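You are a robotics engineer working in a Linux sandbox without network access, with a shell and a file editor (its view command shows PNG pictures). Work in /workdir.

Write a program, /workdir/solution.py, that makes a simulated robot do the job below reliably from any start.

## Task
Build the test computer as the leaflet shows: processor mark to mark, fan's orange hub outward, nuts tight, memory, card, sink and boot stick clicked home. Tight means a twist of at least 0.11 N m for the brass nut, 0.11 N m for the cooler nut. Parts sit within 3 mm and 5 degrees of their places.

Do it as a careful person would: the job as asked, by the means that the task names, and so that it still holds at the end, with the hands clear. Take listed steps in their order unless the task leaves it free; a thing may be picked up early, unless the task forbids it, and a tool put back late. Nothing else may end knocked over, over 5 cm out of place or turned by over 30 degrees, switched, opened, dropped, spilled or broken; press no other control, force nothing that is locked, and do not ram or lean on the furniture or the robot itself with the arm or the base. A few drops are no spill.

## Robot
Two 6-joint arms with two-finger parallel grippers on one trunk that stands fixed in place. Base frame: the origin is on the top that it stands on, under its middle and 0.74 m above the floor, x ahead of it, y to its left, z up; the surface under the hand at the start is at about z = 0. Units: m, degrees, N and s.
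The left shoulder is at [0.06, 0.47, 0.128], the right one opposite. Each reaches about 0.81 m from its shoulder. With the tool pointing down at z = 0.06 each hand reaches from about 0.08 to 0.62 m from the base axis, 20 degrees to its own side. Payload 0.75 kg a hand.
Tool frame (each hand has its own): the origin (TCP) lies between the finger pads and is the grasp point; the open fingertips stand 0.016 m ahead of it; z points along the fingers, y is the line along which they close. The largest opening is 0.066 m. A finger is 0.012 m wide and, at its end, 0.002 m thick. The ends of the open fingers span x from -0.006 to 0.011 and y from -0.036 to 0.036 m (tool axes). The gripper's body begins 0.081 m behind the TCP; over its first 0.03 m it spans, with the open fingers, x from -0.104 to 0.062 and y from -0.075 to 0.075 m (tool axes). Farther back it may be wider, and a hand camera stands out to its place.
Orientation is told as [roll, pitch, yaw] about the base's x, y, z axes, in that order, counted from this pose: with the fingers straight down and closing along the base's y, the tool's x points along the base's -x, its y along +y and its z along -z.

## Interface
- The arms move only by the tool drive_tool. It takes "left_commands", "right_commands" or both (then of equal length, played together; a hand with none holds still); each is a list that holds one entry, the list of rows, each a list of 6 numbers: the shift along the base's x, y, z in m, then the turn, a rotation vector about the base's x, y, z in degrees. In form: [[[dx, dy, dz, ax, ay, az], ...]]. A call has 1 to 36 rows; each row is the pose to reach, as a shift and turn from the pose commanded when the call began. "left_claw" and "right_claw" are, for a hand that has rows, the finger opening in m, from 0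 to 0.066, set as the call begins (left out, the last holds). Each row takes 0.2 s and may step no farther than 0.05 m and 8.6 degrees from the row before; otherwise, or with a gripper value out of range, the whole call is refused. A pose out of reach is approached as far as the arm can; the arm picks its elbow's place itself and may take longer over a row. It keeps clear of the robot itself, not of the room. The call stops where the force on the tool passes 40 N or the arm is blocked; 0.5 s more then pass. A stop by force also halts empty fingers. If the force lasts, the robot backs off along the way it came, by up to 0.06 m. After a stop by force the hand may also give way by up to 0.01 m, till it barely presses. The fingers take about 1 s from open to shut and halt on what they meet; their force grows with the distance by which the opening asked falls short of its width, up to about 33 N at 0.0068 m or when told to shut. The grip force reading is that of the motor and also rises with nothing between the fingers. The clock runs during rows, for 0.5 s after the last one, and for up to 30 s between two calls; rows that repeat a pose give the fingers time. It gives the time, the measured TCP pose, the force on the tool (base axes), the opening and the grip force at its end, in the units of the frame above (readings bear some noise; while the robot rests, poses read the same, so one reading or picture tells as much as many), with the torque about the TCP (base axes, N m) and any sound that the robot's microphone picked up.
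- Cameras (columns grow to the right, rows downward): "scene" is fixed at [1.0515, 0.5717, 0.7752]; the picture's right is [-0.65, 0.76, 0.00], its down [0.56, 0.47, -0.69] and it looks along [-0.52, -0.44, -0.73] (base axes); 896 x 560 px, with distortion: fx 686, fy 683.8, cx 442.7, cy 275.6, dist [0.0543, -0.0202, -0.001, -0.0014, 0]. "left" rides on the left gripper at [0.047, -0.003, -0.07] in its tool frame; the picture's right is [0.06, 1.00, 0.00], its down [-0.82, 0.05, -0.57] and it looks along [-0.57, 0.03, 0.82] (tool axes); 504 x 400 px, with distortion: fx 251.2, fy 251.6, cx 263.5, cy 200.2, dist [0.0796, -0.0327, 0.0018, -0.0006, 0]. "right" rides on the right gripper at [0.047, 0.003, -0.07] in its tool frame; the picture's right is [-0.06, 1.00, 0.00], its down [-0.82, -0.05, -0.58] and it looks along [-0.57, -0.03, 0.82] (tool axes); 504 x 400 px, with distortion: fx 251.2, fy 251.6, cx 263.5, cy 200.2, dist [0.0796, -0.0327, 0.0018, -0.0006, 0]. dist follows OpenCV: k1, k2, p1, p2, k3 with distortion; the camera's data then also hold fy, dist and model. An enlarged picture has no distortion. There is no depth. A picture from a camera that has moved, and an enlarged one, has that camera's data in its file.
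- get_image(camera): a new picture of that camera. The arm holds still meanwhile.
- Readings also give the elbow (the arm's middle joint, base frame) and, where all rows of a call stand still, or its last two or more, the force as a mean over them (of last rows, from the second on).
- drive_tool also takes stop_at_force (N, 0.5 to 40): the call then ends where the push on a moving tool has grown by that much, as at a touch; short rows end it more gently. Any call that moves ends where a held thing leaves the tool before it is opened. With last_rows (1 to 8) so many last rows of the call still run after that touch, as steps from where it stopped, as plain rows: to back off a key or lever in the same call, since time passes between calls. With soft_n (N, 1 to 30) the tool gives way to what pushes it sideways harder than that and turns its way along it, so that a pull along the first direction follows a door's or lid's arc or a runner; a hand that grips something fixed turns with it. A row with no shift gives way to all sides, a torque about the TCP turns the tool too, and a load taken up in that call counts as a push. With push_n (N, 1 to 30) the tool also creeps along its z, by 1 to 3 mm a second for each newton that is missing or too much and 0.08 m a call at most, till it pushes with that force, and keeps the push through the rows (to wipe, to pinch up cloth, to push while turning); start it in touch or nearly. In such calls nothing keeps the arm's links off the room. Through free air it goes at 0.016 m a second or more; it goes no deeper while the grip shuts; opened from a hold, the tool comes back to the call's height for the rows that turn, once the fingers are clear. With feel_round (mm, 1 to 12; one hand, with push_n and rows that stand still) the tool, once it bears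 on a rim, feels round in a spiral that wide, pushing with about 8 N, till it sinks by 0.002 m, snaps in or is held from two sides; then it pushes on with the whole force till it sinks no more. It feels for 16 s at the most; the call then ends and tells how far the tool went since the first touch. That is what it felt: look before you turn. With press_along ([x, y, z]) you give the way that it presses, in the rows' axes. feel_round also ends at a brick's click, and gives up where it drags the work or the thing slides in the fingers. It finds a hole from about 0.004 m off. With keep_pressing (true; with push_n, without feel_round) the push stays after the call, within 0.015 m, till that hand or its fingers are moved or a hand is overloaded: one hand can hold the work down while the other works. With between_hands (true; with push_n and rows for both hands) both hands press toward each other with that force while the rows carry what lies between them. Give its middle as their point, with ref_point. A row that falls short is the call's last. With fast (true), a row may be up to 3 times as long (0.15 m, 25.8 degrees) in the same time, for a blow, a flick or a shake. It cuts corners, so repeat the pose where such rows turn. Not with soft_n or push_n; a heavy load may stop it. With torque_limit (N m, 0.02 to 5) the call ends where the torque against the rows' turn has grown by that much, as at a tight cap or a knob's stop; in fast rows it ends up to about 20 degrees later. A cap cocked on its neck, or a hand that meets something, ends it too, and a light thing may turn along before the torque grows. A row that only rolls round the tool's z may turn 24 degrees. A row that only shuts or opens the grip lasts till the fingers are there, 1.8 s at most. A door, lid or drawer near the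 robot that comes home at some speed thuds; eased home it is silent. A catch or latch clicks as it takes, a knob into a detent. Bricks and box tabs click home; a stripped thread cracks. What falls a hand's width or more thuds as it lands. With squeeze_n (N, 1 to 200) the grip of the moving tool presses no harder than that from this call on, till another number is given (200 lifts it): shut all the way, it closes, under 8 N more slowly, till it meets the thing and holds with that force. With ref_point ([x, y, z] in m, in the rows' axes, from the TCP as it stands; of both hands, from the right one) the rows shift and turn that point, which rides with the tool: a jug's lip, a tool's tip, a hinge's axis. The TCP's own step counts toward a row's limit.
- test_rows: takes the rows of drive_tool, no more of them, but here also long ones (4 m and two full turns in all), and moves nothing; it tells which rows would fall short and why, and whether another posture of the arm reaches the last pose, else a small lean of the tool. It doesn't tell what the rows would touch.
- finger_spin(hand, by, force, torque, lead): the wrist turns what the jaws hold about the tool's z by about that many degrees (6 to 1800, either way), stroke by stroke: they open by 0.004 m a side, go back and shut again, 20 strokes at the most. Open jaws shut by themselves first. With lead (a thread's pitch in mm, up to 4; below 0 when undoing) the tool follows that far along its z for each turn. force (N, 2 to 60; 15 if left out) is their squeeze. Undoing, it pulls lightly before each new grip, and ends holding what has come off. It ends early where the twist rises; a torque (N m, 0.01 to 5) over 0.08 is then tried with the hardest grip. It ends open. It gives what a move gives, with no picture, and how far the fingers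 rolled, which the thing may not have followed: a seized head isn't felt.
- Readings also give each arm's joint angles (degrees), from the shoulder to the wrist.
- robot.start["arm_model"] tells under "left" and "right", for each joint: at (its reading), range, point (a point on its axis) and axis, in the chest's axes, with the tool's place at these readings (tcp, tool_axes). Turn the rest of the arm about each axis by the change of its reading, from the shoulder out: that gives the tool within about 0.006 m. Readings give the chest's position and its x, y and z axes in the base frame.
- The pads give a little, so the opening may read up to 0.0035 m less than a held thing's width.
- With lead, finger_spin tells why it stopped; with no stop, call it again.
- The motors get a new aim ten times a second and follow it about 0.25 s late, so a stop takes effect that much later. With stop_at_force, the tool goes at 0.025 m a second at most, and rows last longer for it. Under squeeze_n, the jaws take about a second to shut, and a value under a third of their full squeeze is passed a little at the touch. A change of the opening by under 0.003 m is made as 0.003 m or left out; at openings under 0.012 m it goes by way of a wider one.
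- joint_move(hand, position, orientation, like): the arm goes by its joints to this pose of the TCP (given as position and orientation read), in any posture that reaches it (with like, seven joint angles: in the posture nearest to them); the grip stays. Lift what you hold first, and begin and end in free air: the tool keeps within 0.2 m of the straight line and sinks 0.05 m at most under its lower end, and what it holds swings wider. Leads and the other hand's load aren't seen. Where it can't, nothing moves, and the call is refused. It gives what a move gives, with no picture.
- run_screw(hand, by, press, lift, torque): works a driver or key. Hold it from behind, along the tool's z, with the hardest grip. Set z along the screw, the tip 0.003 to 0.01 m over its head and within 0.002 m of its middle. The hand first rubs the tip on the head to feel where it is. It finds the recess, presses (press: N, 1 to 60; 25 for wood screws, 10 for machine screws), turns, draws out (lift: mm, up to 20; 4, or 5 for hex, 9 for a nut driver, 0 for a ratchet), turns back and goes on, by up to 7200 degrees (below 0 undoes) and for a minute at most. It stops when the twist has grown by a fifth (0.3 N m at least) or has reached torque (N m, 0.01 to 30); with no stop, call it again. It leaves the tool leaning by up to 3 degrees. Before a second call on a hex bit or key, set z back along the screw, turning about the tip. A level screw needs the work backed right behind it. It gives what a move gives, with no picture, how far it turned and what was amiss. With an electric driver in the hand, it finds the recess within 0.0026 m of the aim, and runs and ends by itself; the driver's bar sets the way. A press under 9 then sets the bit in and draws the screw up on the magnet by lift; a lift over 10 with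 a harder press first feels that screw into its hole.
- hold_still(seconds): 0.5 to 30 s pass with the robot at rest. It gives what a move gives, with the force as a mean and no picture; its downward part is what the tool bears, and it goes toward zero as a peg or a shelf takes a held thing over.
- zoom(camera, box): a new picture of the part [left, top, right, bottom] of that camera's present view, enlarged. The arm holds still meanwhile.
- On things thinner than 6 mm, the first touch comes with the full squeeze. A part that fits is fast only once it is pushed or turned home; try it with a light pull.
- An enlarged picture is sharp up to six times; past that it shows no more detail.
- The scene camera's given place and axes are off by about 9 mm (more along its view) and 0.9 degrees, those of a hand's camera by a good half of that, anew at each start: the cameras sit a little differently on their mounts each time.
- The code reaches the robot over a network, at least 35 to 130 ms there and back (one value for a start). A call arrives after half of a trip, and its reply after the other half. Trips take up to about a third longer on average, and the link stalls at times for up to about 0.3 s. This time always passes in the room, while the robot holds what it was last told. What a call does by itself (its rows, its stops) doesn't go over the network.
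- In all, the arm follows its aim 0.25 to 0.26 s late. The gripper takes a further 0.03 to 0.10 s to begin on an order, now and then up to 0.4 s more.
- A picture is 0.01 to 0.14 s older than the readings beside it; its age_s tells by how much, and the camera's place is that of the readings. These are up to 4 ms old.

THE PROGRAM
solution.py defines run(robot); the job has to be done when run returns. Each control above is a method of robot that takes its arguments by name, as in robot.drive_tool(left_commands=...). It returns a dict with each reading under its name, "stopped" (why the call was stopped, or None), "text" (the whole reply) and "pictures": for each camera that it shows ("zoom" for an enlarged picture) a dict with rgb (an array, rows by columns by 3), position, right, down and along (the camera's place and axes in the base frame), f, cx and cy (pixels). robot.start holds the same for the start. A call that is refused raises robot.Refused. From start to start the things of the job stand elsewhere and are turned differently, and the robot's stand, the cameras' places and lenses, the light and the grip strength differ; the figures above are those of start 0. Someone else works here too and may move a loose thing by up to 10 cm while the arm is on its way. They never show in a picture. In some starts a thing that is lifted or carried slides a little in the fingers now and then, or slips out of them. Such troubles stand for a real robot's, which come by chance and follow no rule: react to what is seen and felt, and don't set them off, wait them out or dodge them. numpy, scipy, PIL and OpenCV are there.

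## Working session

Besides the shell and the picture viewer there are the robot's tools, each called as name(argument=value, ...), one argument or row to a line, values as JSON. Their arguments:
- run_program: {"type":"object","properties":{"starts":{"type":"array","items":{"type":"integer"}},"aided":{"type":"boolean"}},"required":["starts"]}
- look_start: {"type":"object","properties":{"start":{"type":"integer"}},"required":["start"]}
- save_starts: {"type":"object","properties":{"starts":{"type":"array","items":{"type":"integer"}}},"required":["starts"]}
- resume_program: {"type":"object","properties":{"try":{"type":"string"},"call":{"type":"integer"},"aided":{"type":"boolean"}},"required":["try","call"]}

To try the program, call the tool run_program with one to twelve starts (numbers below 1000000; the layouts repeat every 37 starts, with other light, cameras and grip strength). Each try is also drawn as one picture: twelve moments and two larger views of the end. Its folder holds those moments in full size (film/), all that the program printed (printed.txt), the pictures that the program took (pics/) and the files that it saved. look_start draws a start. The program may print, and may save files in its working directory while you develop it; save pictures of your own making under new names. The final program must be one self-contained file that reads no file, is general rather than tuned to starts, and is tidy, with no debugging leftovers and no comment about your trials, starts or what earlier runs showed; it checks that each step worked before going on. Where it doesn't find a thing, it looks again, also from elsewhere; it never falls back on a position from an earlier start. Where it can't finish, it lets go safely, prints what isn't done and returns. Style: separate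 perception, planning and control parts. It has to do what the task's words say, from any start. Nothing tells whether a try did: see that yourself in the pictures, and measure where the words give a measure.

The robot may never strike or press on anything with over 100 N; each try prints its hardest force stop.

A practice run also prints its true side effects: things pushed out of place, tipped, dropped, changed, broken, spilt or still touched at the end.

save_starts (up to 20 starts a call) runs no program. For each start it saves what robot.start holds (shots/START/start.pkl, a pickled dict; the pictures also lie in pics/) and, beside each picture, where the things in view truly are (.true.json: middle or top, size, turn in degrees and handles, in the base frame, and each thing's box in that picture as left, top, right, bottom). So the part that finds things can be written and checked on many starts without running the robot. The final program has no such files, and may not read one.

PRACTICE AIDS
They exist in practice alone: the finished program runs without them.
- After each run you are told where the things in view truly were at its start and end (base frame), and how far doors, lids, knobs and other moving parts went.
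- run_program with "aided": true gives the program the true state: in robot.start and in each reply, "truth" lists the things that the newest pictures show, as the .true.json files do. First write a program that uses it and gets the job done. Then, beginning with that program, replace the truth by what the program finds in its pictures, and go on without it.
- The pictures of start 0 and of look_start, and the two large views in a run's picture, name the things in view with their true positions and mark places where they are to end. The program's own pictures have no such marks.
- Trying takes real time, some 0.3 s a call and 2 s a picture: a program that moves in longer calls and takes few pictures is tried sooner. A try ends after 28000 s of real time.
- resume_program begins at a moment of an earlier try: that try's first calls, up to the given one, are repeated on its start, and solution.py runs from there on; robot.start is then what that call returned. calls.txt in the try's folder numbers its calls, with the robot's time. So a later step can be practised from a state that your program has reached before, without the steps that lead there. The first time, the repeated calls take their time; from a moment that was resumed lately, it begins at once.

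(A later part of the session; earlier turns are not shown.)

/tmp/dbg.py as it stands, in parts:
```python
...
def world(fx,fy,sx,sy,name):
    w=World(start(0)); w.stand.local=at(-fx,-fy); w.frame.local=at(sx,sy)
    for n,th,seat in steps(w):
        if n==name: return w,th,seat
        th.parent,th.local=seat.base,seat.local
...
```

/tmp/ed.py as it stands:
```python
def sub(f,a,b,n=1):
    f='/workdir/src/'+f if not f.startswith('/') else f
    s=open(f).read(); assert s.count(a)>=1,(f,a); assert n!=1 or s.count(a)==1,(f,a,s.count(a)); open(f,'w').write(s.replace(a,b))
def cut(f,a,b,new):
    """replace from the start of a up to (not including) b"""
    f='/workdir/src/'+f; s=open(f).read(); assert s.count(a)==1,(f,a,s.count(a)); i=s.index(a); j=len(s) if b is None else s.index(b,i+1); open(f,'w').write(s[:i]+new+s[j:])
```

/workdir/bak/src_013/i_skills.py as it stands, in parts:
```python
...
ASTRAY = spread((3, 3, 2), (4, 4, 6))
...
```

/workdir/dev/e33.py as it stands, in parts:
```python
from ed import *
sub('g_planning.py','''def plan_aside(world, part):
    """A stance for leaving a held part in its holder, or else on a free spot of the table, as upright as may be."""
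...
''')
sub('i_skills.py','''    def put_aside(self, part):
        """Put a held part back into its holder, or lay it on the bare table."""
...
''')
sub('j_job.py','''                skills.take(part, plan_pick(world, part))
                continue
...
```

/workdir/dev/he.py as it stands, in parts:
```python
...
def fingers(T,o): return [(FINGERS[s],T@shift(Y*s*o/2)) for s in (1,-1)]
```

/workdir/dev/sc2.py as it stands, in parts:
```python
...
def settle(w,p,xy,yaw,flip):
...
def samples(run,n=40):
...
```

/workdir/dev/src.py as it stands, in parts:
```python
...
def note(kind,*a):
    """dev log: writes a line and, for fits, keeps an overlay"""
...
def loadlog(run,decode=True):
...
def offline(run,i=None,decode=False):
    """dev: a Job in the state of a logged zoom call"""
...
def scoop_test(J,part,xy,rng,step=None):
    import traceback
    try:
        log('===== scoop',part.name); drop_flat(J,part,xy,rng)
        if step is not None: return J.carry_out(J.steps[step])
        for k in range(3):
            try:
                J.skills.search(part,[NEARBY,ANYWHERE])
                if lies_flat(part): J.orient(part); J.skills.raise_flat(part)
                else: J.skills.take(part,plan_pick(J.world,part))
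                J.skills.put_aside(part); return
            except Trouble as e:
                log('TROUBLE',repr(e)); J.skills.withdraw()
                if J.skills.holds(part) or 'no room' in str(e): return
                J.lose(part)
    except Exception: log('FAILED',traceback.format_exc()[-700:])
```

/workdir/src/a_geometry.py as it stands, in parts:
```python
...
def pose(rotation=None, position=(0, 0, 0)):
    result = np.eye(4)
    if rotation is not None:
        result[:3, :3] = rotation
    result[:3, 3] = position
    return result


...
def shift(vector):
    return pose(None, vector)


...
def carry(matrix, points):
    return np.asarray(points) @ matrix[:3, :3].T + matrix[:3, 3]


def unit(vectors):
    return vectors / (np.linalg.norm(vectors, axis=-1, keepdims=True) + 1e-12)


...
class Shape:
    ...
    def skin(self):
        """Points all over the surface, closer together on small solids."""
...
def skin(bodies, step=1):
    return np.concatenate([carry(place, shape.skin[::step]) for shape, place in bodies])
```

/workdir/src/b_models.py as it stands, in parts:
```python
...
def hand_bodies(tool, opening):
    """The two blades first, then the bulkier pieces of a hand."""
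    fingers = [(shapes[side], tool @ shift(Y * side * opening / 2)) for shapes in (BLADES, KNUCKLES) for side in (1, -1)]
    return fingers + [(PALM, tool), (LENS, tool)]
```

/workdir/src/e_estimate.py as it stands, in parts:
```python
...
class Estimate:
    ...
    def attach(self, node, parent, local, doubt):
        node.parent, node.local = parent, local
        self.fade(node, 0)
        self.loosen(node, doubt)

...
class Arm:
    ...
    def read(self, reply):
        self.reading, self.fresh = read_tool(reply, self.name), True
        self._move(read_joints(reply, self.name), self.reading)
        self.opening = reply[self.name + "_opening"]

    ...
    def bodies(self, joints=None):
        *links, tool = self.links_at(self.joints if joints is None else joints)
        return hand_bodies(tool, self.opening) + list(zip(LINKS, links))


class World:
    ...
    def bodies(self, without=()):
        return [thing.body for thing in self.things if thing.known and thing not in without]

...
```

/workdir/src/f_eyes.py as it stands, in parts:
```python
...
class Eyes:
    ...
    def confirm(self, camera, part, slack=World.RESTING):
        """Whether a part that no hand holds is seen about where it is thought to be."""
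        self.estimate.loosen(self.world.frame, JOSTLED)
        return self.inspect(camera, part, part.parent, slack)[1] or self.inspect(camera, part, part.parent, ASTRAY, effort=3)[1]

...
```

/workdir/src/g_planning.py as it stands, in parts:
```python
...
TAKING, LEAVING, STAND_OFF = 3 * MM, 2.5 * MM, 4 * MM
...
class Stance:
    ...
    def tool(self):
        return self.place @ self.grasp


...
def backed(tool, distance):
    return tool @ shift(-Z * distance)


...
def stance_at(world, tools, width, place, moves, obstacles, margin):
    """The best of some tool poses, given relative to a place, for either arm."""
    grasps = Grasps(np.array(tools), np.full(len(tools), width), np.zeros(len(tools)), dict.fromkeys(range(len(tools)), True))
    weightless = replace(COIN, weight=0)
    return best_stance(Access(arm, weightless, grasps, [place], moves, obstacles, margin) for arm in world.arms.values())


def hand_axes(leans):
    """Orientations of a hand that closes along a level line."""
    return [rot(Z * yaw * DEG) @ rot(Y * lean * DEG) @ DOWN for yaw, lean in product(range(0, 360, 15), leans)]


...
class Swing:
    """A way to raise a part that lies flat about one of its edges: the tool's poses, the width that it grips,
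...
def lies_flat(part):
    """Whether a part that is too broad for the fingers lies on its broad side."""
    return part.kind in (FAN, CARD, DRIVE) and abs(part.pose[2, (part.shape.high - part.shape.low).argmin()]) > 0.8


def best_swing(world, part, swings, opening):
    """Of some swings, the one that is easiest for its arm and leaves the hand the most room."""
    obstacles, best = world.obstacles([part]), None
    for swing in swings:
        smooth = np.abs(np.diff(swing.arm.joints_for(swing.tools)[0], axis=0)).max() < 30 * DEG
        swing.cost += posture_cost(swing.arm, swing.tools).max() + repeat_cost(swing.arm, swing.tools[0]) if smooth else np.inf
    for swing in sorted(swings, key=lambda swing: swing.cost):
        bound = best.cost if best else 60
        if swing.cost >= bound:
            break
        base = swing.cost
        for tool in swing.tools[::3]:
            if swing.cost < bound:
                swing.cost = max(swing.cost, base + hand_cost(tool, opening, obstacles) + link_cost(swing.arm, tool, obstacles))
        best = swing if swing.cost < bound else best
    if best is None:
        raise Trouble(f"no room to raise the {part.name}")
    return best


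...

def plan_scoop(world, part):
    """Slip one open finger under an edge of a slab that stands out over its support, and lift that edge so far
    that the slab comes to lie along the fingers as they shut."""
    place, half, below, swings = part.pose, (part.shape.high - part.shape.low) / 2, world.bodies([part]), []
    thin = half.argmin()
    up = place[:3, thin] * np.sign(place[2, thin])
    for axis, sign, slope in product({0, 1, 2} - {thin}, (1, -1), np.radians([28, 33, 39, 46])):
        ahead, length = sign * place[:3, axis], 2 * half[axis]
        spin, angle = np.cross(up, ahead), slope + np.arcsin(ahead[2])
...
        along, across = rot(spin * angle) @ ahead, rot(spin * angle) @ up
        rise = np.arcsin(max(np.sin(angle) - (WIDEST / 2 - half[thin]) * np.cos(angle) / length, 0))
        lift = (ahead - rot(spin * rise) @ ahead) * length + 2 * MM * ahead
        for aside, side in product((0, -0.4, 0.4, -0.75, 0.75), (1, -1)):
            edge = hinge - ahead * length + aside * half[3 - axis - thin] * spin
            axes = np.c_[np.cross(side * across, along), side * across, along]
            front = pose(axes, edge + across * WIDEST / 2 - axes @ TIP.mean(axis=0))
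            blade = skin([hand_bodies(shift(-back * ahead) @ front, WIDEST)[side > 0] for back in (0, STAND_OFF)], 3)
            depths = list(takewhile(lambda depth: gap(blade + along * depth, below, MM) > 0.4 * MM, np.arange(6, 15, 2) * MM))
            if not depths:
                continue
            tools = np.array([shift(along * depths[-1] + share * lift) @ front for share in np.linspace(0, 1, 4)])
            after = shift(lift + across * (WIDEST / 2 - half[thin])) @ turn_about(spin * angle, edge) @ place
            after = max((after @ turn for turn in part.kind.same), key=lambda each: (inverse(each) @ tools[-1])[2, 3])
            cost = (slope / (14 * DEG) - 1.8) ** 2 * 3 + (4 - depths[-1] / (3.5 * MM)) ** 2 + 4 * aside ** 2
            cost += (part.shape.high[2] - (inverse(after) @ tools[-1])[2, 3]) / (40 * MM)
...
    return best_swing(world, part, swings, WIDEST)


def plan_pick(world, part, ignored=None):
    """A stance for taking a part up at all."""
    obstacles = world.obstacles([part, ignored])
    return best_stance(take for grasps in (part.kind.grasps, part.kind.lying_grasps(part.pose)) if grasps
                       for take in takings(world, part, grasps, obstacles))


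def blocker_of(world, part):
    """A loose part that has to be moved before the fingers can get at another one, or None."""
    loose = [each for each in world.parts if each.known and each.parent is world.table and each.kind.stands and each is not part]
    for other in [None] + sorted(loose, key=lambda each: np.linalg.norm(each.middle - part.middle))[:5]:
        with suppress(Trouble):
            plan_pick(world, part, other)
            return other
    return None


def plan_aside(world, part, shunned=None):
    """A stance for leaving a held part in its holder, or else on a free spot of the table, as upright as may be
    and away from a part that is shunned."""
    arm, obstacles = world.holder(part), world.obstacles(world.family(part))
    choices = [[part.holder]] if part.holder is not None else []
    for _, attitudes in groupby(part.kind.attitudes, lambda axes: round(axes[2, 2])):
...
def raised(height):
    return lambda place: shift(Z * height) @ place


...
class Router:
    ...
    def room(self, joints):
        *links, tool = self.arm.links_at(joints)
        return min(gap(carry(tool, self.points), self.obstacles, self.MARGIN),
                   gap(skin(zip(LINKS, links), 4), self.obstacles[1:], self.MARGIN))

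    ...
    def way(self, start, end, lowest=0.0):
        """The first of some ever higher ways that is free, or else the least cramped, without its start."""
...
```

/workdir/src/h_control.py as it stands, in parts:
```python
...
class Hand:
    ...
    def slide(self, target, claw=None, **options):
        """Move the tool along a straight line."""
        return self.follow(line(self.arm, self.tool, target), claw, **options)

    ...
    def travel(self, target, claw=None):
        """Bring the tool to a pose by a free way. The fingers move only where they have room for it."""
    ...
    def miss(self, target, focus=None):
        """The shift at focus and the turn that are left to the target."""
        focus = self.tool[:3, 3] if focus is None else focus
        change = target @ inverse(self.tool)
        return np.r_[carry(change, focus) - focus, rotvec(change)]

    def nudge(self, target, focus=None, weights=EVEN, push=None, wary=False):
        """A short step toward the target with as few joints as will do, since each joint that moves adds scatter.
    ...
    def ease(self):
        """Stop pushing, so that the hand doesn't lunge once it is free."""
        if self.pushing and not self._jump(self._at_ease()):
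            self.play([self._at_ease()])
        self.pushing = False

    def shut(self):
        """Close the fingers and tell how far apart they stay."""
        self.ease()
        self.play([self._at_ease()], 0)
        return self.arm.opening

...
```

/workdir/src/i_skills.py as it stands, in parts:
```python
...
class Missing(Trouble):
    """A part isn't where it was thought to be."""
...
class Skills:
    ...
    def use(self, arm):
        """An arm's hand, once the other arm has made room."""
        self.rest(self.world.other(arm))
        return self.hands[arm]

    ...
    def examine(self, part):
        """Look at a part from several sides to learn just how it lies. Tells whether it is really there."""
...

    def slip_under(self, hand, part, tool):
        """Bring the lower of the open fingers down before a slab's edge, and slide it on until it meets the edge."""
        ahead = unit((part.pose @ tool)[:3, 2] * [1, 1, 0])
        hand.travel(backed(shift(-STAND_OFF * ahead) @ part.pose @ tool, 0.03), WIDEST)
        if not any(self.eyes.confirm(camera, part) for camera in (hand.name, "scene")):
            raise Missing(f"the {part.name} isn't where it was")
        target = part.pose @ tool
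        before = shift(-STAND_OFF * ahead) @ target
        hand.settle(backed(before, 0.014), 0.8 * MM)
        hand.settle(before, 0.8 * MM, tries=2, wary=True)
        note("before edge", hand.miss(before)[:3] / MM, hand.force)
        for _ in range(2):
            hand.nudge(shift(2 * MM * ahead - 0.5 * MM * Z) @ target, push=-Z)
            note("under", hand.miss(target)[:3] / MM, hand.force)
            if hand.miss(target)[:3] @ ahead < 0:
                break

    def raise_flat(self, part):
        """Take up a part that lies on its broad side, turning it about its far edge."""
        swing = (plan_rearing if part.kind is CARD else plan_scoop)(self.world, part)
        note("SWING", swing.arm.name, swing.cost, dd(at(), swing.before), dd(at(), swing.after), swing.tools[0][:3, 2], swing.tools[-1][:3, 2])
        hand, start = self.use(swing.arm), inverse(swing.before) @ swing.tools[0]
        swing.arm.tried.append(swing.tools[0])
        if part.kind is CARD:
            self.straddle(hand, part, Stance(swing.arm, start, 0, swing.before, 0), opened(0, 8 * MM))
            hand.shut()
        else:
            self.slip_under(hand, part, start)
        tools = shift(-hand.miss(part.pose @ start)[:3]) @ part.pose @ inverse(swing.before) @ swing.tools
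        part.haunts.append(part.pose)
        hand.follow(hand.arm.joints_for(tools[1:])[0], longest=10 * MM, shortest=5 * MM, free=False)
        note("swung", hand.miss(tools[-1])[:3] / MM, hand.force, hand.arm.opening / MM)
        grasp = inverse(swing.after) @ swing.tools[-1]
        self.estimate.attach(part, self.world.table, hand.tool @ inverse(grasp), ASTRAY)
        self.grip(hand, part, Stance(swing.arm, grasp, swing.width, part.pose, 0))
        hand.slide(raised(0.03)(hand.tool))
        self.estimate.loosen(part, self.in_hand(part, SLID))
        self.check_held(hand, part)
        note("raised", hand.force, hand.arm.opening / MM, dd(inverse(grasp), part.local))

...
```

```bash
cd /workdir; cat > dev/sc6.py <<'E'
from src import *
for run,i,j in(('024_start109',78,86),('024_start146',99,109),('024_start146',126,134)):
    L=loadlog(run,False)
    k=max(m for m in range(j) if L[m][2].get('snap') is not None)
    L,J,w=offline(L,k); arm=w.arms['left']; p=[p for p in w.parts if lies_flat(p) and p.known and p.moved and p.parent is w.table][-1]
    print(run,k,p.name)
    for m in range(k+1,j+1):
        if 'left_position' not in L[m][2]: continue
        arm.read(L[m][2]); bs=arm.bodies(); names=['blade','blade','knuckle','knuckle','palm','lens','upper','fore']
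        near=[(round(gap(skin([b]),[t.body],.02)/MM,1),n,t.name) for b,n in zip(bs,names) for t in w.things if t.known]
        print(m,L[m][0],(arm.tool.pose[:3,3]/MM).round(),L[m][2]['left_force'],sorted(near)[:3])
E
./py dev/sc6.py | sed 's/np.float64//g' | cut -c1-200
```

```text
024_start109 80 fan
81 joint_move [-26. 182.  53.] [7.0, -4.2, -0.1] [((6.4), 'blade', 'contact frame'), ((6.5), 'blade', 'trays'), ((9.4), 'blade', 'fan')]
82 joint_move [-26. 182.  54.] [0.1, -0.5, -2.2] [((6.9), 'blade', 'contact frame'), ((7.5), 'blade', 'trays'), ((8.8), 'blade', 'fan')]
83 joint_move [-26. 182.  50.] [11.6, -6.7, -1.8] [((4.1), 'blade', 'trays'), ((4.6), 'blade', 'contact frame'), ((7.6), 'blade', 'frame')]
84 joint_move [-26. 182.  54.] [5.9, -3.0, -2.8] [((6.7), 'blade', 'contact frame'), ((7.2), 'blade', 'trays'), ((9.6), 'blade', 'fan')]
85 joint_move [-28. 182.  48.] [9.2, -2.5, 3.6] [((2.3), 'blade', 'trays'), ((4.0), 'blade', 'contact frame'), ((6.2), 'blade', 'frame')]
86 joint_move [-29. 182.  48.] [11.7, -4.2, 4.4] [((2.2), 'blade', 'trays'), ((4.0), 'blade', 'contact frame'), ((6.2), 'blade', 'frame')]
024_start146 102 slim drive
103 joint_move [  5. 247.  78.] [12.1, -2.7, 11.0] [((-4.4), 'lens', 'slim drive'), ((10.3), 'blade', 'slim drive'), ((15.8), 'palm', 'slim drive')]
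104 joint_move [  4. 246.  77.] [12.5, -2.0, 15.4] [((-4.8), 'lens', 'slim drive'), ((9.6), 'blade', 'slim drive'), ((14.8), 'palm', 'slim drive')]
105 joint_move [  4. 244.  78.] [13.8, -1.9, 20.4] [((-4.8), 'lens', 'slim drive'), ((8.2), 'blade', 'slim drive'), ((15.0), 'palm', 'slim drive')]
106 joint_move [  3. 245.  78.] [14.8, -1.9, 21.1] [((-4.8), 'lens', 'slim drive'), ((7.9), 'blade', 'slim drive'), ((14.9), 'palm', 'slim drive')]
107 joint_move [ -1. 242.  77.] [3.1, 2.6, 18.1] [((-4.0), 'lens', 'slim drive'), ((3.8), 'blade', 'slim drive'), ((18.5), 'palm', 'slim drive')]
108 joint_move [  0. 237.  77.] [18.5, -2.1, 28.6] [((-2.1), 'lens', 'slim drive'), ((2.9), 'blade', 'slim drive'), (20.0, 'blade', 'boot stick')]
109 joint_move [ -1. 236.  77.] [17.4, -1.7, 28.5] [((-2.4), 'lens', 'slim drive'), ((1.3), 'blade', 'slim drive'), (20.0, 'blade', 'boot stick')]
024_start146 129 slim drive
130 joint_move [-112.  265.   51.] [-3.2, 3.1, 1.1] [((3.8), 'blade', 'trays'), ((10.1), 'blade', 'slim drive'), ((10.7), 'knuckle', 'leaflet')]
131 joint_move [-110.  264.   53.] [1.4, -3.7, 0.5] [((5.7), 'blade', 'trays'), ((7.8), 'blade', 'slim drive'), ((9.1), 'knuckle', 'leaflet')]
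132 joint_move [-100.  260.   46.] [-4.1, 3.0, 4.3] [((0.4), 'blade', 'trays'), ((4.6), 'blade', 'slim drive'), ((4.7), 'knuckle', 'trays')]
133 joint_move [-100.  260.   45.] [-0.8, -2.3, 0.9] [((0.1), 'blade', 'trays'), ((4.5), 'blade', 'slim drive'), ((4.5), 'knuckle', 'trays')]
134 joint_move [-93. 258.  45.] [-4.6, 2.6, 4.6] [((0.2), 'blade', 'trays'), ((2.8), 'blade', 'slim drive'), ((3.0), 'knuckle', 'leaflet')]
```

```bash
cd /workdir; cat > dev/e34.py <<'E'
from ed import *
sub('g_planning.py','''def plan_scoop(world, part):''','''def plan_scoop(world, part, move=np.zeros(3)):''')
sub('g_planning.py','''    that the slab comes to lie along the fingers as they shut."""
    place, half, below, swings = part.pose, (part.shape.high - part.shape.low) / 2, world.bodies([part]), []
''','''    that the slab comes to lie along the fingers as they shut. The slab may be thought of as moved."""
    place, half, below, swings = shift(move) @ part.pose, (part.shape.high - part.shape.low) / 2, world.bodies([part]), []
''')
sub('g_planning.py','hinge = part.middle + ahead * half[axis] - up * half[thin]','hinge = part.middle + move + ahead * half[axis] - up * half[thin]')
sub('g_planning.py','''            swings += [Swing(arm, tools, 2 * half[thin], place, after, cost) for arm in world.arms.values()]
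    return best_swing(world, part, swings, WIDEST)
''','''            swings += [Swing(arm, tools, 2 * half[thin], place, after, cost) for arm in world.arms.values()]
    return best_swing(world, part, swings, WIDEST, (0, 0.015, 0.03))


def plan_shove(world, part):
    """How to slide a slab with the shut fingertips to where a finger gets under it more easily: a stance and the move, or None."""
    def scoop_cost(move):
        with suppress(Trouble):
            return plan_scoop(world, part, move).cost
        return np.inf

    half, obstacles, best = (part.shape.high - part.shape.low) / 2, world.obstacles([part]), None
    points, bound = carry(part.pose, part.shape.skin[::3]) + MM * Z, min(scoop_cost(np.zeros(3)) - 9, 40)
    for axis, sign in product({0, 1, 2} - {half.argmin()}, (1, -1)):
        ahead = sign * part.pose[:3, axis]
        touch = part.middle - ahead * (half[axis] + 2 * STAND_OFF) - Z * (half.min() - 3 * MM)
        tools = [pose(axes, touch - axes @ TIP.mean(axis=0)) for axes in hand_axes(np.arange(-45, 46, 15))]
        tools = [tool for tool in tools if gap(skin(hand_bodies(tool, 0), 3), [part.body], 3 * MM) > 2 * MM]
        for distance in takewhile(lambda far: bound > 5 and gap(points + far * ahead, obstacles, MM) > 0, np.arange(12, 61, 12) * MM):
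            cost, move = scoop_cost(distance * ahead) + distance / (20 * MM), (distance + STAND_OFF) * ahead
            with suppress(Trouble):
                stance = cost < bound and stance_at(world, tools, 0, at(), [raised(0), partial(np.dot, shift(move))], obstacles, 0)
                if stance and cost + stance.cost / 3 < bound:
                    best, bound = (stance, move), cost + stance.cost / 3
    return best
''')
sub('g_planning.py','''def best_swing(world, part, swings, opening):
    """Of some swings, the one that is easiest for its arm and leaves the hand the most room."""''','''def stood_off(tool, distance):
    """A scooping tool's pose on its way in: short of the slab's edge, and drawn back along its fingers."""
    return shift(-STAND_OFF * unit(tool[:3, 2] * [1, 1, 0])) @ backed(tool, distance)


def best_swing(world, part, swings, opening, approach=()):
    """Of some swings, the one that is easiest for its arm and leaves the hand the most room, also on its way in."""''')
sub('g_planning.py','''        for tool in swing.tools[::3]:
            if swing.cost < bound:''','''        for tool in list(swing.tools[::3]) + [stood_off(swing.tools[0], distance) for distance in approach]:
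            if swing.cost < bound:''')
cut('i_skills.py','    def slip_under(','    def raise_flat(','''    def shove(self, part, stance, move):
        """Slide a part with the shut fingertips, in short steps and only while it gives way."""
        hand = self.use(stance.arm)
        stance.arm.tried.append(stance.tool)
        hand.travel(raised(0.025)(stance.tool), 0)
        hand.settle(stance.tool, MM, tries=3, wary=True)
        for share in np.linspace(0, 1, int(np.linalg.norm(move) / (5 * MM)) + 2)[1:]:
            target = shift(share * move) @ stance.tool
            hand.nudge(target, push=unit(move))
            note("shove", hand.miss(target)[:3] / MM, hand.force)
            if np.linalg.norm(hand.miss(target)[:3]) > 5 * MM:
                break
        hand.ease()
        hand.slide(shift(0.04 * Z - STAND_OFF * unit(move)) @ hand.tool)
        self.estimate.attach(part, self.world.table, shift(share * move - STAND_OFF * unit(move)) @ part.pose, ASTRAY)
        part.haunts.append(part.pose)
        if not self.examine(part):
            raise Missing(f"the {part.name} isn't where it was slid to")

    def slip_under(self, hand, part, tool):
        """Bring the lower of the open fingers down before a slab's edge, and slide it on until it meets the edge."""
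        hand.travel(stood_off(part.pose @ tool, 0.03), WIDEST)
        if not any(self.eyes.confirm(camera, part) for camera in (hand.name, "scene")):
            raise Missing(f"the {part.name} isn't where it was")
        target = part.pose @ tool
        ahead = unit(target[:3, 2] * [1, 1, 0])
        for distance in (0.014, 0):
            left = hand.settle(stood_off(target, distance), 0.8 * MM, tries=2, wary=True)
            note("before edge", hand.miss(stood_off(target, distance))[:3] / MM, hand.force)
            if left > 3.5 * MM:
                hand.slide(backed(hand.tool, 0.02))
                raise Missing(f"the finger doesn't get under the {part.name}")
        for _ in range(2):
            hand.nudge(shift(2 * MM * ahead - 0.5 * MM * Z) @ target, push=-Z)
            note("under", hand.miss(target)[:3] / MM, hand.force)
            if hand.miss(target)[:3] @ ahead < 0:
                break

''')
sub('j_job.py','''                skills.raise_flat(part)
''','''                shove = part.kind is not CARD and plan_shove(world, part)
                if shove:
                    note("SHOVE", shove[0].cost, shove[1] / MM)
                    skills.shove(part, *shove)
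                    continue
                skills.raise_flat(part)
''')
E
./py dev/e34.py; cat > dev/sc7.py <<'E'
from src import *
from sc2 import *
for run in('023_start82','020_start30','023_start93'):
    J,w,p,out=samples(run,16); res=[]
    for P in out:
        p.local=P; t=time.process_time()
        try: c=round(plan_scoop(w,p).cost)
        except Trouble: c=None
        t1=time.process_time(); s=plan_shove(w,p)
        res.append((c,round(t1-t,1))+((round(s[0].cost),(s[1][:2]/MM).round().tolist(),round(plan_scoop(w,p,s[1]-STAND_OFF*unit(s[1])).cost),round(time.process_time()-t1)) if s else (round(time.process_time()-t1),)))
    print(run,res)
E
time ./py dev/sc7.py
```

```text
023_start82 [(9, 0.2, 0), (8, 0.1, 0), (8, 0.1, 0), (8, 0.1, 0), (None, 0.1, 2, [-16.0, -37.0], 7, 1), (None, 0.1, 1), (11, 0.2, 0), (13, 0.2, 0), (9, 0.1, 0), (5, 0.2, 0), (13, 0.2, 0), (7, 0.1, 0), (11, 0.1, 0), (17, 0.3, 2, [-11.0, -26.0], 3, 3), (7, 0.2, 0), (3, 0.2, 0)]
020_start30 [(None, 0.1, 0), (7, 0.1, 0), (None, 0.1, 1), (None, 0.1, 1), (None, 0.1, 1), (15, 0.1, 2), (8, 0.1, 0), (5, 0.2, 0), (14, 0.1, 2), (None, 0.1, 1, [2.0, -28.0], 13, 2), (None, 0.1, 6, [-9.0, 39.0], 3, 2), (3, 0.2, 0), (9, 0.1, 0), (23, 0.1, 1, [1.0, -28.0], 9, 2), (14, 0.1, 2), (8, 0.1, 0)]
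023_start93 [(13, 0.1, 0), (6, 0.2, 0), (5, 0.1, 0), (10, 0.3, 1), (8, 0.2, 0), (5, 0.1, 0), (5, 0.2, 0), (6, 0.3, 0), (6, 0.1, 0), (6, 0.1, 0), (9, 0.2, 0), (5, 0.1, 0), (6, 0.2, 0), (4, 0.1, 0), (2, 0.1, 0), (10, 0.3, 0)]
real	0m44.666s
user	0m44.549s
sys	0m0.103s
```

```bash
cd /workdir; ls; wc -l src/*.py; cat solution.py; cat dev/src.py; cat dev/driver_full.py
```

```text
bak
data
dev
lg
pics
py
runs
shots
solution.py
src
start0
   232 src/a_geometry.py
   222 src/b_models.py
   175 src/b_parts.py
   562 src/c_vision.py
    79 src/d_kinematics.py
   267 src/e_estimate.py
   223 src/f_eyes.py
   765 src/g_planning.py
   251 src/h_control.py
   585 src/i_skills.py
   283 src/j_job.py
  3644 total
import sys; sys.path.insert(0,'/workdir/dev')
from src import *
import src
def run(robot):
    robot,n,J=begin(robot); robot.cap=520; src.ATTEMPTS=3
    say=sys.stdout; sys.stdout=OUT[0]; rng=np.random.default_rng(n); w=J.world
    try:
        J.survey()
        if n%37 in (1,19):
            for i in (0,13 if n%37==1 else 4):
                log('=====',i); J.carry_out(J.steps[i])
        else:
            scoop_test(J,w.fan,(rng.uniform(-110,-60),rng.uniform(150,200)),rng)
            scoop_test(J,w.drives[0],(rng.uniform(-60,-20),rng.uniform(160,200)),rng,16)
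        J.finish()
    except TimeUp: log('TIME UP')
    except Exception: log('FAILED',__import__('traceback').format_exc()[-900:])
    finally: sys.stdout=say
import glob,os,sys,time,pickle,json
for f in sorted(glob.glob('/workdir/src/*.py')): exec(compile(open(f).read(),f,'exec'))
from lib import load_pic, save
np.set_printoptions(precision=2,suppress=True,linewidth=190)
def start(n): return pickle.load(open(f'/workdir/shots/{n}/start.pkl','rb'))
def tile(ims,cols):
    h=max(i.shape[0] for i in ims); w=max(i.shape[1] for i in ims); rows=-(-len(ims)//cols)
    out=np.zeros((h*rows,w*cols,3),np.uint8)
    for k,i in enumerate(ims): out[k//cols*h:k//cols*h+i.shape[0],k%cols*w:k%cols*w+i.shape[1]]=i
    return out
def draw(v,bodies,others=[],col=(255,0,255),im=None,spacing=5):
    im=v.rgb.copy() if im is None else im
    o=outline(v,bodies,others,spacing,limit=20000)
    for p in v.project(o.points)[0]: cv2.circle(im,(int(round(p[0]*16)),int(round(p[1]*16))),8,col,-1,cv2.LINE_AA,4)
    return im
def wire(v,bodies,col=(0,255,0),im=None):
    im=v.rgb.copy() if im is None else im
    for sh,T in bodies:
        for s in sh.solids:
            p,d=v.project(carry(T,s.corners*MM))
            if d.min()>.01: cv2.polylines(im,[cv2.convexHull((p*16).astype(np.int32))],True,col,1,cv2.LINE_AA,4)
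    return im
DEBUG=False; NOTED=[]; EYES=[None]; OUT=[sys.stdout]; REC=[None]
def log(*a): print(*([f'[{REC[0].n} {REC[0].t:.0f}]'] if REC[0] else []),*[np.round(x,2) if isinstance(x,(float,np.floating)) else x for x in a],file=OUT[0],flush=True)
def note(kind,*a):
    """dev log: writes a line and, for fits, keeps an overlay"""
    if kind in('measure','fingers'):
        v,root,things,F,seen=a; cam=getattr(v.camera,'label','?'); k=len(NOTED); NOTED.append(1)
        log(f'   #{k} {cam} {getattr(root,"name","fingers")}: {"ok" if seen else "NO"} s={F.support:.2f} n={F.count} z={F.surprise:.1f}',np.round(F.step[:3]/MM,1),np.round(F.step[3:]/DEG,1))
        if things and REC[0]:
            keep=v.pose; v.pose=inverse(F.change)@keep
            im=draw(v,[t.body for t in things],[(s,inverse(F.change)@T) for s,T in EYES[0].occluders(v,things)],spacing=6); v.pose=keep
            cv2.imwrite(f'ov/{k:03d}.jpg',im[...,::-1],[1,85])
    else: log(kind,*a)
class TimeUp(BaseException): pass
class Rec:
    cap=1e9
    def __init__(s,robot):
        s.r=robot; s.start=robot.start; s.Refused=robot.Refused; s.n=0; s.t=robot.start['t']; REC[0]=s; OUT[0]=open('log.txt','w'); os.makedirs('ov',exist_ok=True)
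        s.f=open('log.pkl','wb'); pickle.dump(('start',{},robot.start),s.f); s.snap=None
    def __getattr__(s,n):
        def f(**k):
            if s.t>s.cap: raise TimeUp()
            S=s.snap() if s.snap and n=='zoom' else None
            r=getattr(s.r,n)(**k); s.n+=1; s.t=r.get('t',s.t); rr=dict(r); rr['pictures']={c:{**p,'rgb':cv2.imencode('.jpg',p['rgb'],[1,95])[1]} for c,p in (r.get('pictures') or {}).items()}; rr['snap']=S
            pickle.dump((n,k,rr),s.f); s.f.flush()
            if r.get('stopped'): log('   STOPPED',r['stopped'])
            extra=[l for l in r['text'].split('\n') if not l.startswith(('t:','left_','right_','chest','left joints','right joints'))]
            if extra and n not in('zoom','get_image'): log('   TEXT',' | '.join(extra)[:300])
            return r
        return f
def loadlog(run,decode=True):
    L=[]
    with open(f'/workdir/runs/{run}/log.pkl','rb') as f:
        try:
            while 1: L.append(pickle.load(f))
        except EOFError: pass
    if len(L)==1: L=L[0]
    for n,k,r in L[1:]:
        for p in r['pictures'].values():
            if decode: p['rgb']=cv2.imdecode(p['rgb'],1)
    return L
def ovs(run,ks,cols=3,name='ov'):
    ims=[cv2.imread(f'/workdir/runs/{run}/ov/{k:03d}.jpg')[...,::-1] for k in ks]
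    ims=[np.ascontiguousarray(i[:,130:-130] if i.shape[1]>600 else cv2.resize(i,(636,500),interpolation=cv2.INTER_CUBIC)) for i in ims]
    for i,k in zip(ims,ks): cv2.putText(i,str(k),(5,20),0,.7,(255,255,0),2)
    save(tile(ims,cols),name)
def label(w,eyes):
    w.scene.label='scene'; EYES[0]=eyes
    for h,a in w.arms.items(): a.camera.label=h
def dump(w,hands,name='state.pkl'):
    """picklable snapshot of the estimate"""
    idx={id(n):i for i,n in enumerate(w.estimate.nodes)}
    S=dict(cov=w.estimate.covariance.copy(),nodes=[{k:(idx.get(id(v)) if k=='parent' else v) for k,v in vars(n).items() if k in('parent','local','joints','offsets','known','moved','haunts')} for n in w.estimate.nodes],
           hands={x.name:{k:v for k,v in vars(x).items() if k in('learnt','unsure','load','held_width','command','exact')} for x in hands.values()},open={h:a.opening for h,a in w.arms.items()},mount={h:a.mount for h,a in w.arms.items()})
    if name: pickle.dump(S,open(name,'wb'))
    return pickle.loads(pickle.dumps(S))
def restore(w,hands,S):
    w.estimate.covariance=S['cov'].copy()
    for n,d in zip(w.estimate.nodes,S['nodes']):
        for k,v in d.items(): setattr(n,k,(None if v is None else w.estimate.nodes[v]) if k=='parent' else v)
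        if 'joints' in d: n.place(n.joints)
    for x in hands.values(): vars(x).update(S['hands'][x.name])
    for h,a in w.arms.items(): a.opening=S['open'][h]; a.mount=S.get('mount',{}).get(h,a.mount)

def from_truth(w,n):
    """dev only: put scattered parts where the saved truth has them"""
    T=json.load(open(f'/workdir/shots/{n%37}/pics/000_scene.true.json'))['things']; F=next(t for t in T if t['name']=='test frame')
    lay=inverse(at(F['centre'][0]*1e3,F['centre'][1]*1e3,0,F['yaw']-90))
    for nm,parts in(('cooler fan',[w.fan]),('tower cooler',[w.cooler]),('chipset sink',[w.sink]),('brass nut',w.brass_nuts),('cooler nut',w.cooler_nuts)):
        for t,p in zip([t for t in T if t['name']==nm],parts):
            P=lay@at(t['centre'][0]*1e3,t['centre'][1]*1e3,t['foot_top_z'][0]*1e3,0 if 'nut' in nm else t['yaw']-90)
            if np.linalg.norm(P[:2,3]-p.local[:2,3])>.008 and nm!='tower cooler' or np.linalg.norm(P[:2,3]-p.local[:2,3])>.02: p.local=P; p.moved=True; w.estimate.loosen(p,spread((1.5,1.5,.3),(.3,.3,1)))
def begin(robot):
    """dev: wrap the robot"""
    robot=Rec(robot); n=int(os.getcwd().split('start')[-1])
    J=Job(robot,first_look(robot)); label(J.world,J.eyes); robot.snap=lambda:dump(J.world,J.skills.hands,None)
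    return robot,n,J
def dd(a,b): return np.round(np.r_[difference(a,b)]/np.repeat([MM,DEG],3),1)

def sabotage(J,part,height,side=(0,0),tilt=(0,0)):
    """dev: let a part fall once, shortly after it is taken, to exercise the recovery"""
    S=J.skills; real=S.take; done=[]
    def take(p,stance):
        real(p,stance)
        if (p is part or p.name==part) and not done:
            done.append(1); hand=S.hands[stance.arm]
            T=shift(np.r_[side,height-30]*MM)@turn_about(np.r_[tilt,0]*DEG,p.middle)@hand.tool
            if height>30: hand.slide(raised((height-30)*MM)(hand.tool))
            hand.slide(T); log('DROP',p.name,dd(at(),p.pose))
            hand.play([hand.command],hand.held_width+(0.012 if any(tilt) else 0.005)); hand.play([hand.command],0)
    S.take=take
def drive_steps(robot,n,J,steps,go_on=True):
    import traceback,resource
    try:
        try: J.survey()
        except Exception as e: log('FAILED survey',traceback.format_exc()[-900:]); print('survey',repr(e)); return
        for i in steps:
            log('=====',i,J.steps[i].title)
            try: J.carry_out(J.steps[i])
            except Exception as e:
                log('FAILED',traceback.format_exc()[-900:]); print(i,repr(e))
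                try: J.finish()
                except Exception: log('FAILED finish',traceback.format_exc()[-700:]); return
                if i==0: return
        log('===== end'); J.finish()
    except TimeUp: log('TIME UP'); print('time up')
    finally: log('RSS',resource.getrusage(0).ru_maxrss//1024,'cpu',time.process_time())

def offline(run,i=None,decode=False):
    """dev: a Job in the state of a logged zoom call"""
    L=loadlog(run,decode) if isinstance(run,str) else run
    class R: start=L[0][2]
    J=Job(R,R.start); label(J.world,J.eyes)
    if i is not None:
        while L[i][2].get('snap') is None: i+=1
        restore(J.world,J.skills.hands,L[i][2]['snap'])
    return L,J,J.world
def logged_view(L,w,i):
    n,k,r=L[i]; p=dict(r['pictures']['zoom'])
    if p['rgb'].ndim<3: p['rgb']=cv2.imdecode(p['rgb'],1)
    return View(p,w.scene if k['camera']=='scene' else w.arms[k['camera']].camera)
def raws(run,idx,cols=3,name='t',size=(504,396)):
    L=loadlog(run,False) if isinstance(run,str) else run; ims=[]
    for i in idx:
        p=L[i][2]['pictures'].get('zoom')
        if p is None: continue
        im=cv2.imdecode(p['rgb'],1)
        if im.shape[1]>600: im=im[:,90:-90]
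        im=cv2.resize(im,size); cv2.putText(im,str(i),(5,20),0,.7,(255,255,0),2); ims.append(im)
    save(tile(ims,cols),name)

def drop_flat(J,part,xy,rng):
    """dev: lay a slab down nearly flat near a spot and let it go"""
    w,S=J.world,J.skills
    if not w.holder(part): S.take(part,plan_pick(w,part))
    arm=w.holder(part); hand=S.hands[arm]; ob=w.obstacles([part]); relief=Relief(w.bodies([part]),BENCH_LOW,BENCH_HIGH); places=[]
    for yaw,tip in product(np.arange(0,360,20)+rng.uniform(0,20),(55,-55)):
        R=rot(Z*yaw*DEG)@rot(X*tip*DEG); P=pose(R,np.r_[np.array(xy)*MM,0]-R@part.kind.middle); pts=carry(P,part.shape.skin)
        places.append(shift(Z*((relief.under(pts)-pts[:,2]).max()+6*MM))@P)
    st=Access(arm,part.kind,held_grasp(w,part),places,[raised(0)],ob,.02).stance(0)
    hand.travel(st.tool); log('DROP',part.name,round(st.cost),dd(at(),part.pose))
    hand.held_width=None; hand.load=0; hand.play([hand.command],0.05); hand.slide(backed(hand.tool,.05)); hand.slide(raised(.05)(hand.tool))
    J.lose(part)
def scoop_test(J,part,xy,rng,step=None):
    import traceback
    try:
        log('===== scoop',part.name); drop_flat(J,part,xy,rng)
        if step is not None: return J.carry_out(J.steps[step])
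        for k in range(3):
            try:
                J.skills.search(part,[NEARBY,ANYWHERE])
                if lies_flat(part): J.orient(part); J.skills.raise_flat(part)
                else: J.skills.take(part,plan_pick(J.world,part))
                J.skills.put_aside(part); return
            except Trouble as e:
                log('TROUBLE',repr(e)); J.skills.withdraw()
                if J.skills.holds(part) or 'no room' in str(e): return
                J.lose(part)
    except Exception: log('FAILED',traceback.format_exc()[-700:])
import sys; sys.path.insert(0,'/workdir/dev')
from src import *
def run(robot):
    robot,n,J=begin(robot); robot.cap=2800
    say=sys.stdout; sys.stdout=OUT[0]
    steps=range(18)
    try: drive_steps(robot,n,J,steps)
    finally: sys.stdout=say
    print('not done',[i for i in steps if J.steps[i] not in J.done])
```

```bash
cd /workdir; grep -n "note(\|dd(\|DEBUG\|traceback" src/*.py | wc -l
```

```text
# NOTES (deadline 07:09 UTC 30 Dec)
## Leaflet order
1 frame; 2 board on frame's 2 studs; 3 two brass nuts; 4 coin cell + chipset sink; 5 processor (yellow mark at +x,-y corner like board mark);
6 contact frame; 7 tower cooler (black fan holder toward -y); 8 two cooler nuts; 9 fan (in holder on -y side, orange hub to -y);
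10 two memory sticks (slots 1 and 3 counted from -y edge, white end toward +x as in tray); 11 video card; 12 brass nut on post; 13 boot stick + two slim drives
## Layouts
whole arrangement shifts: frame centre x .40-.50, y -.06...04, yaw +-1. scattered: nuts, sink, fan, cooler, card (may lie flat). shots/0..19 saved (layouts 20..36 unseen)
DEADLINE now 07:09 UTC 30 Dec
53
```

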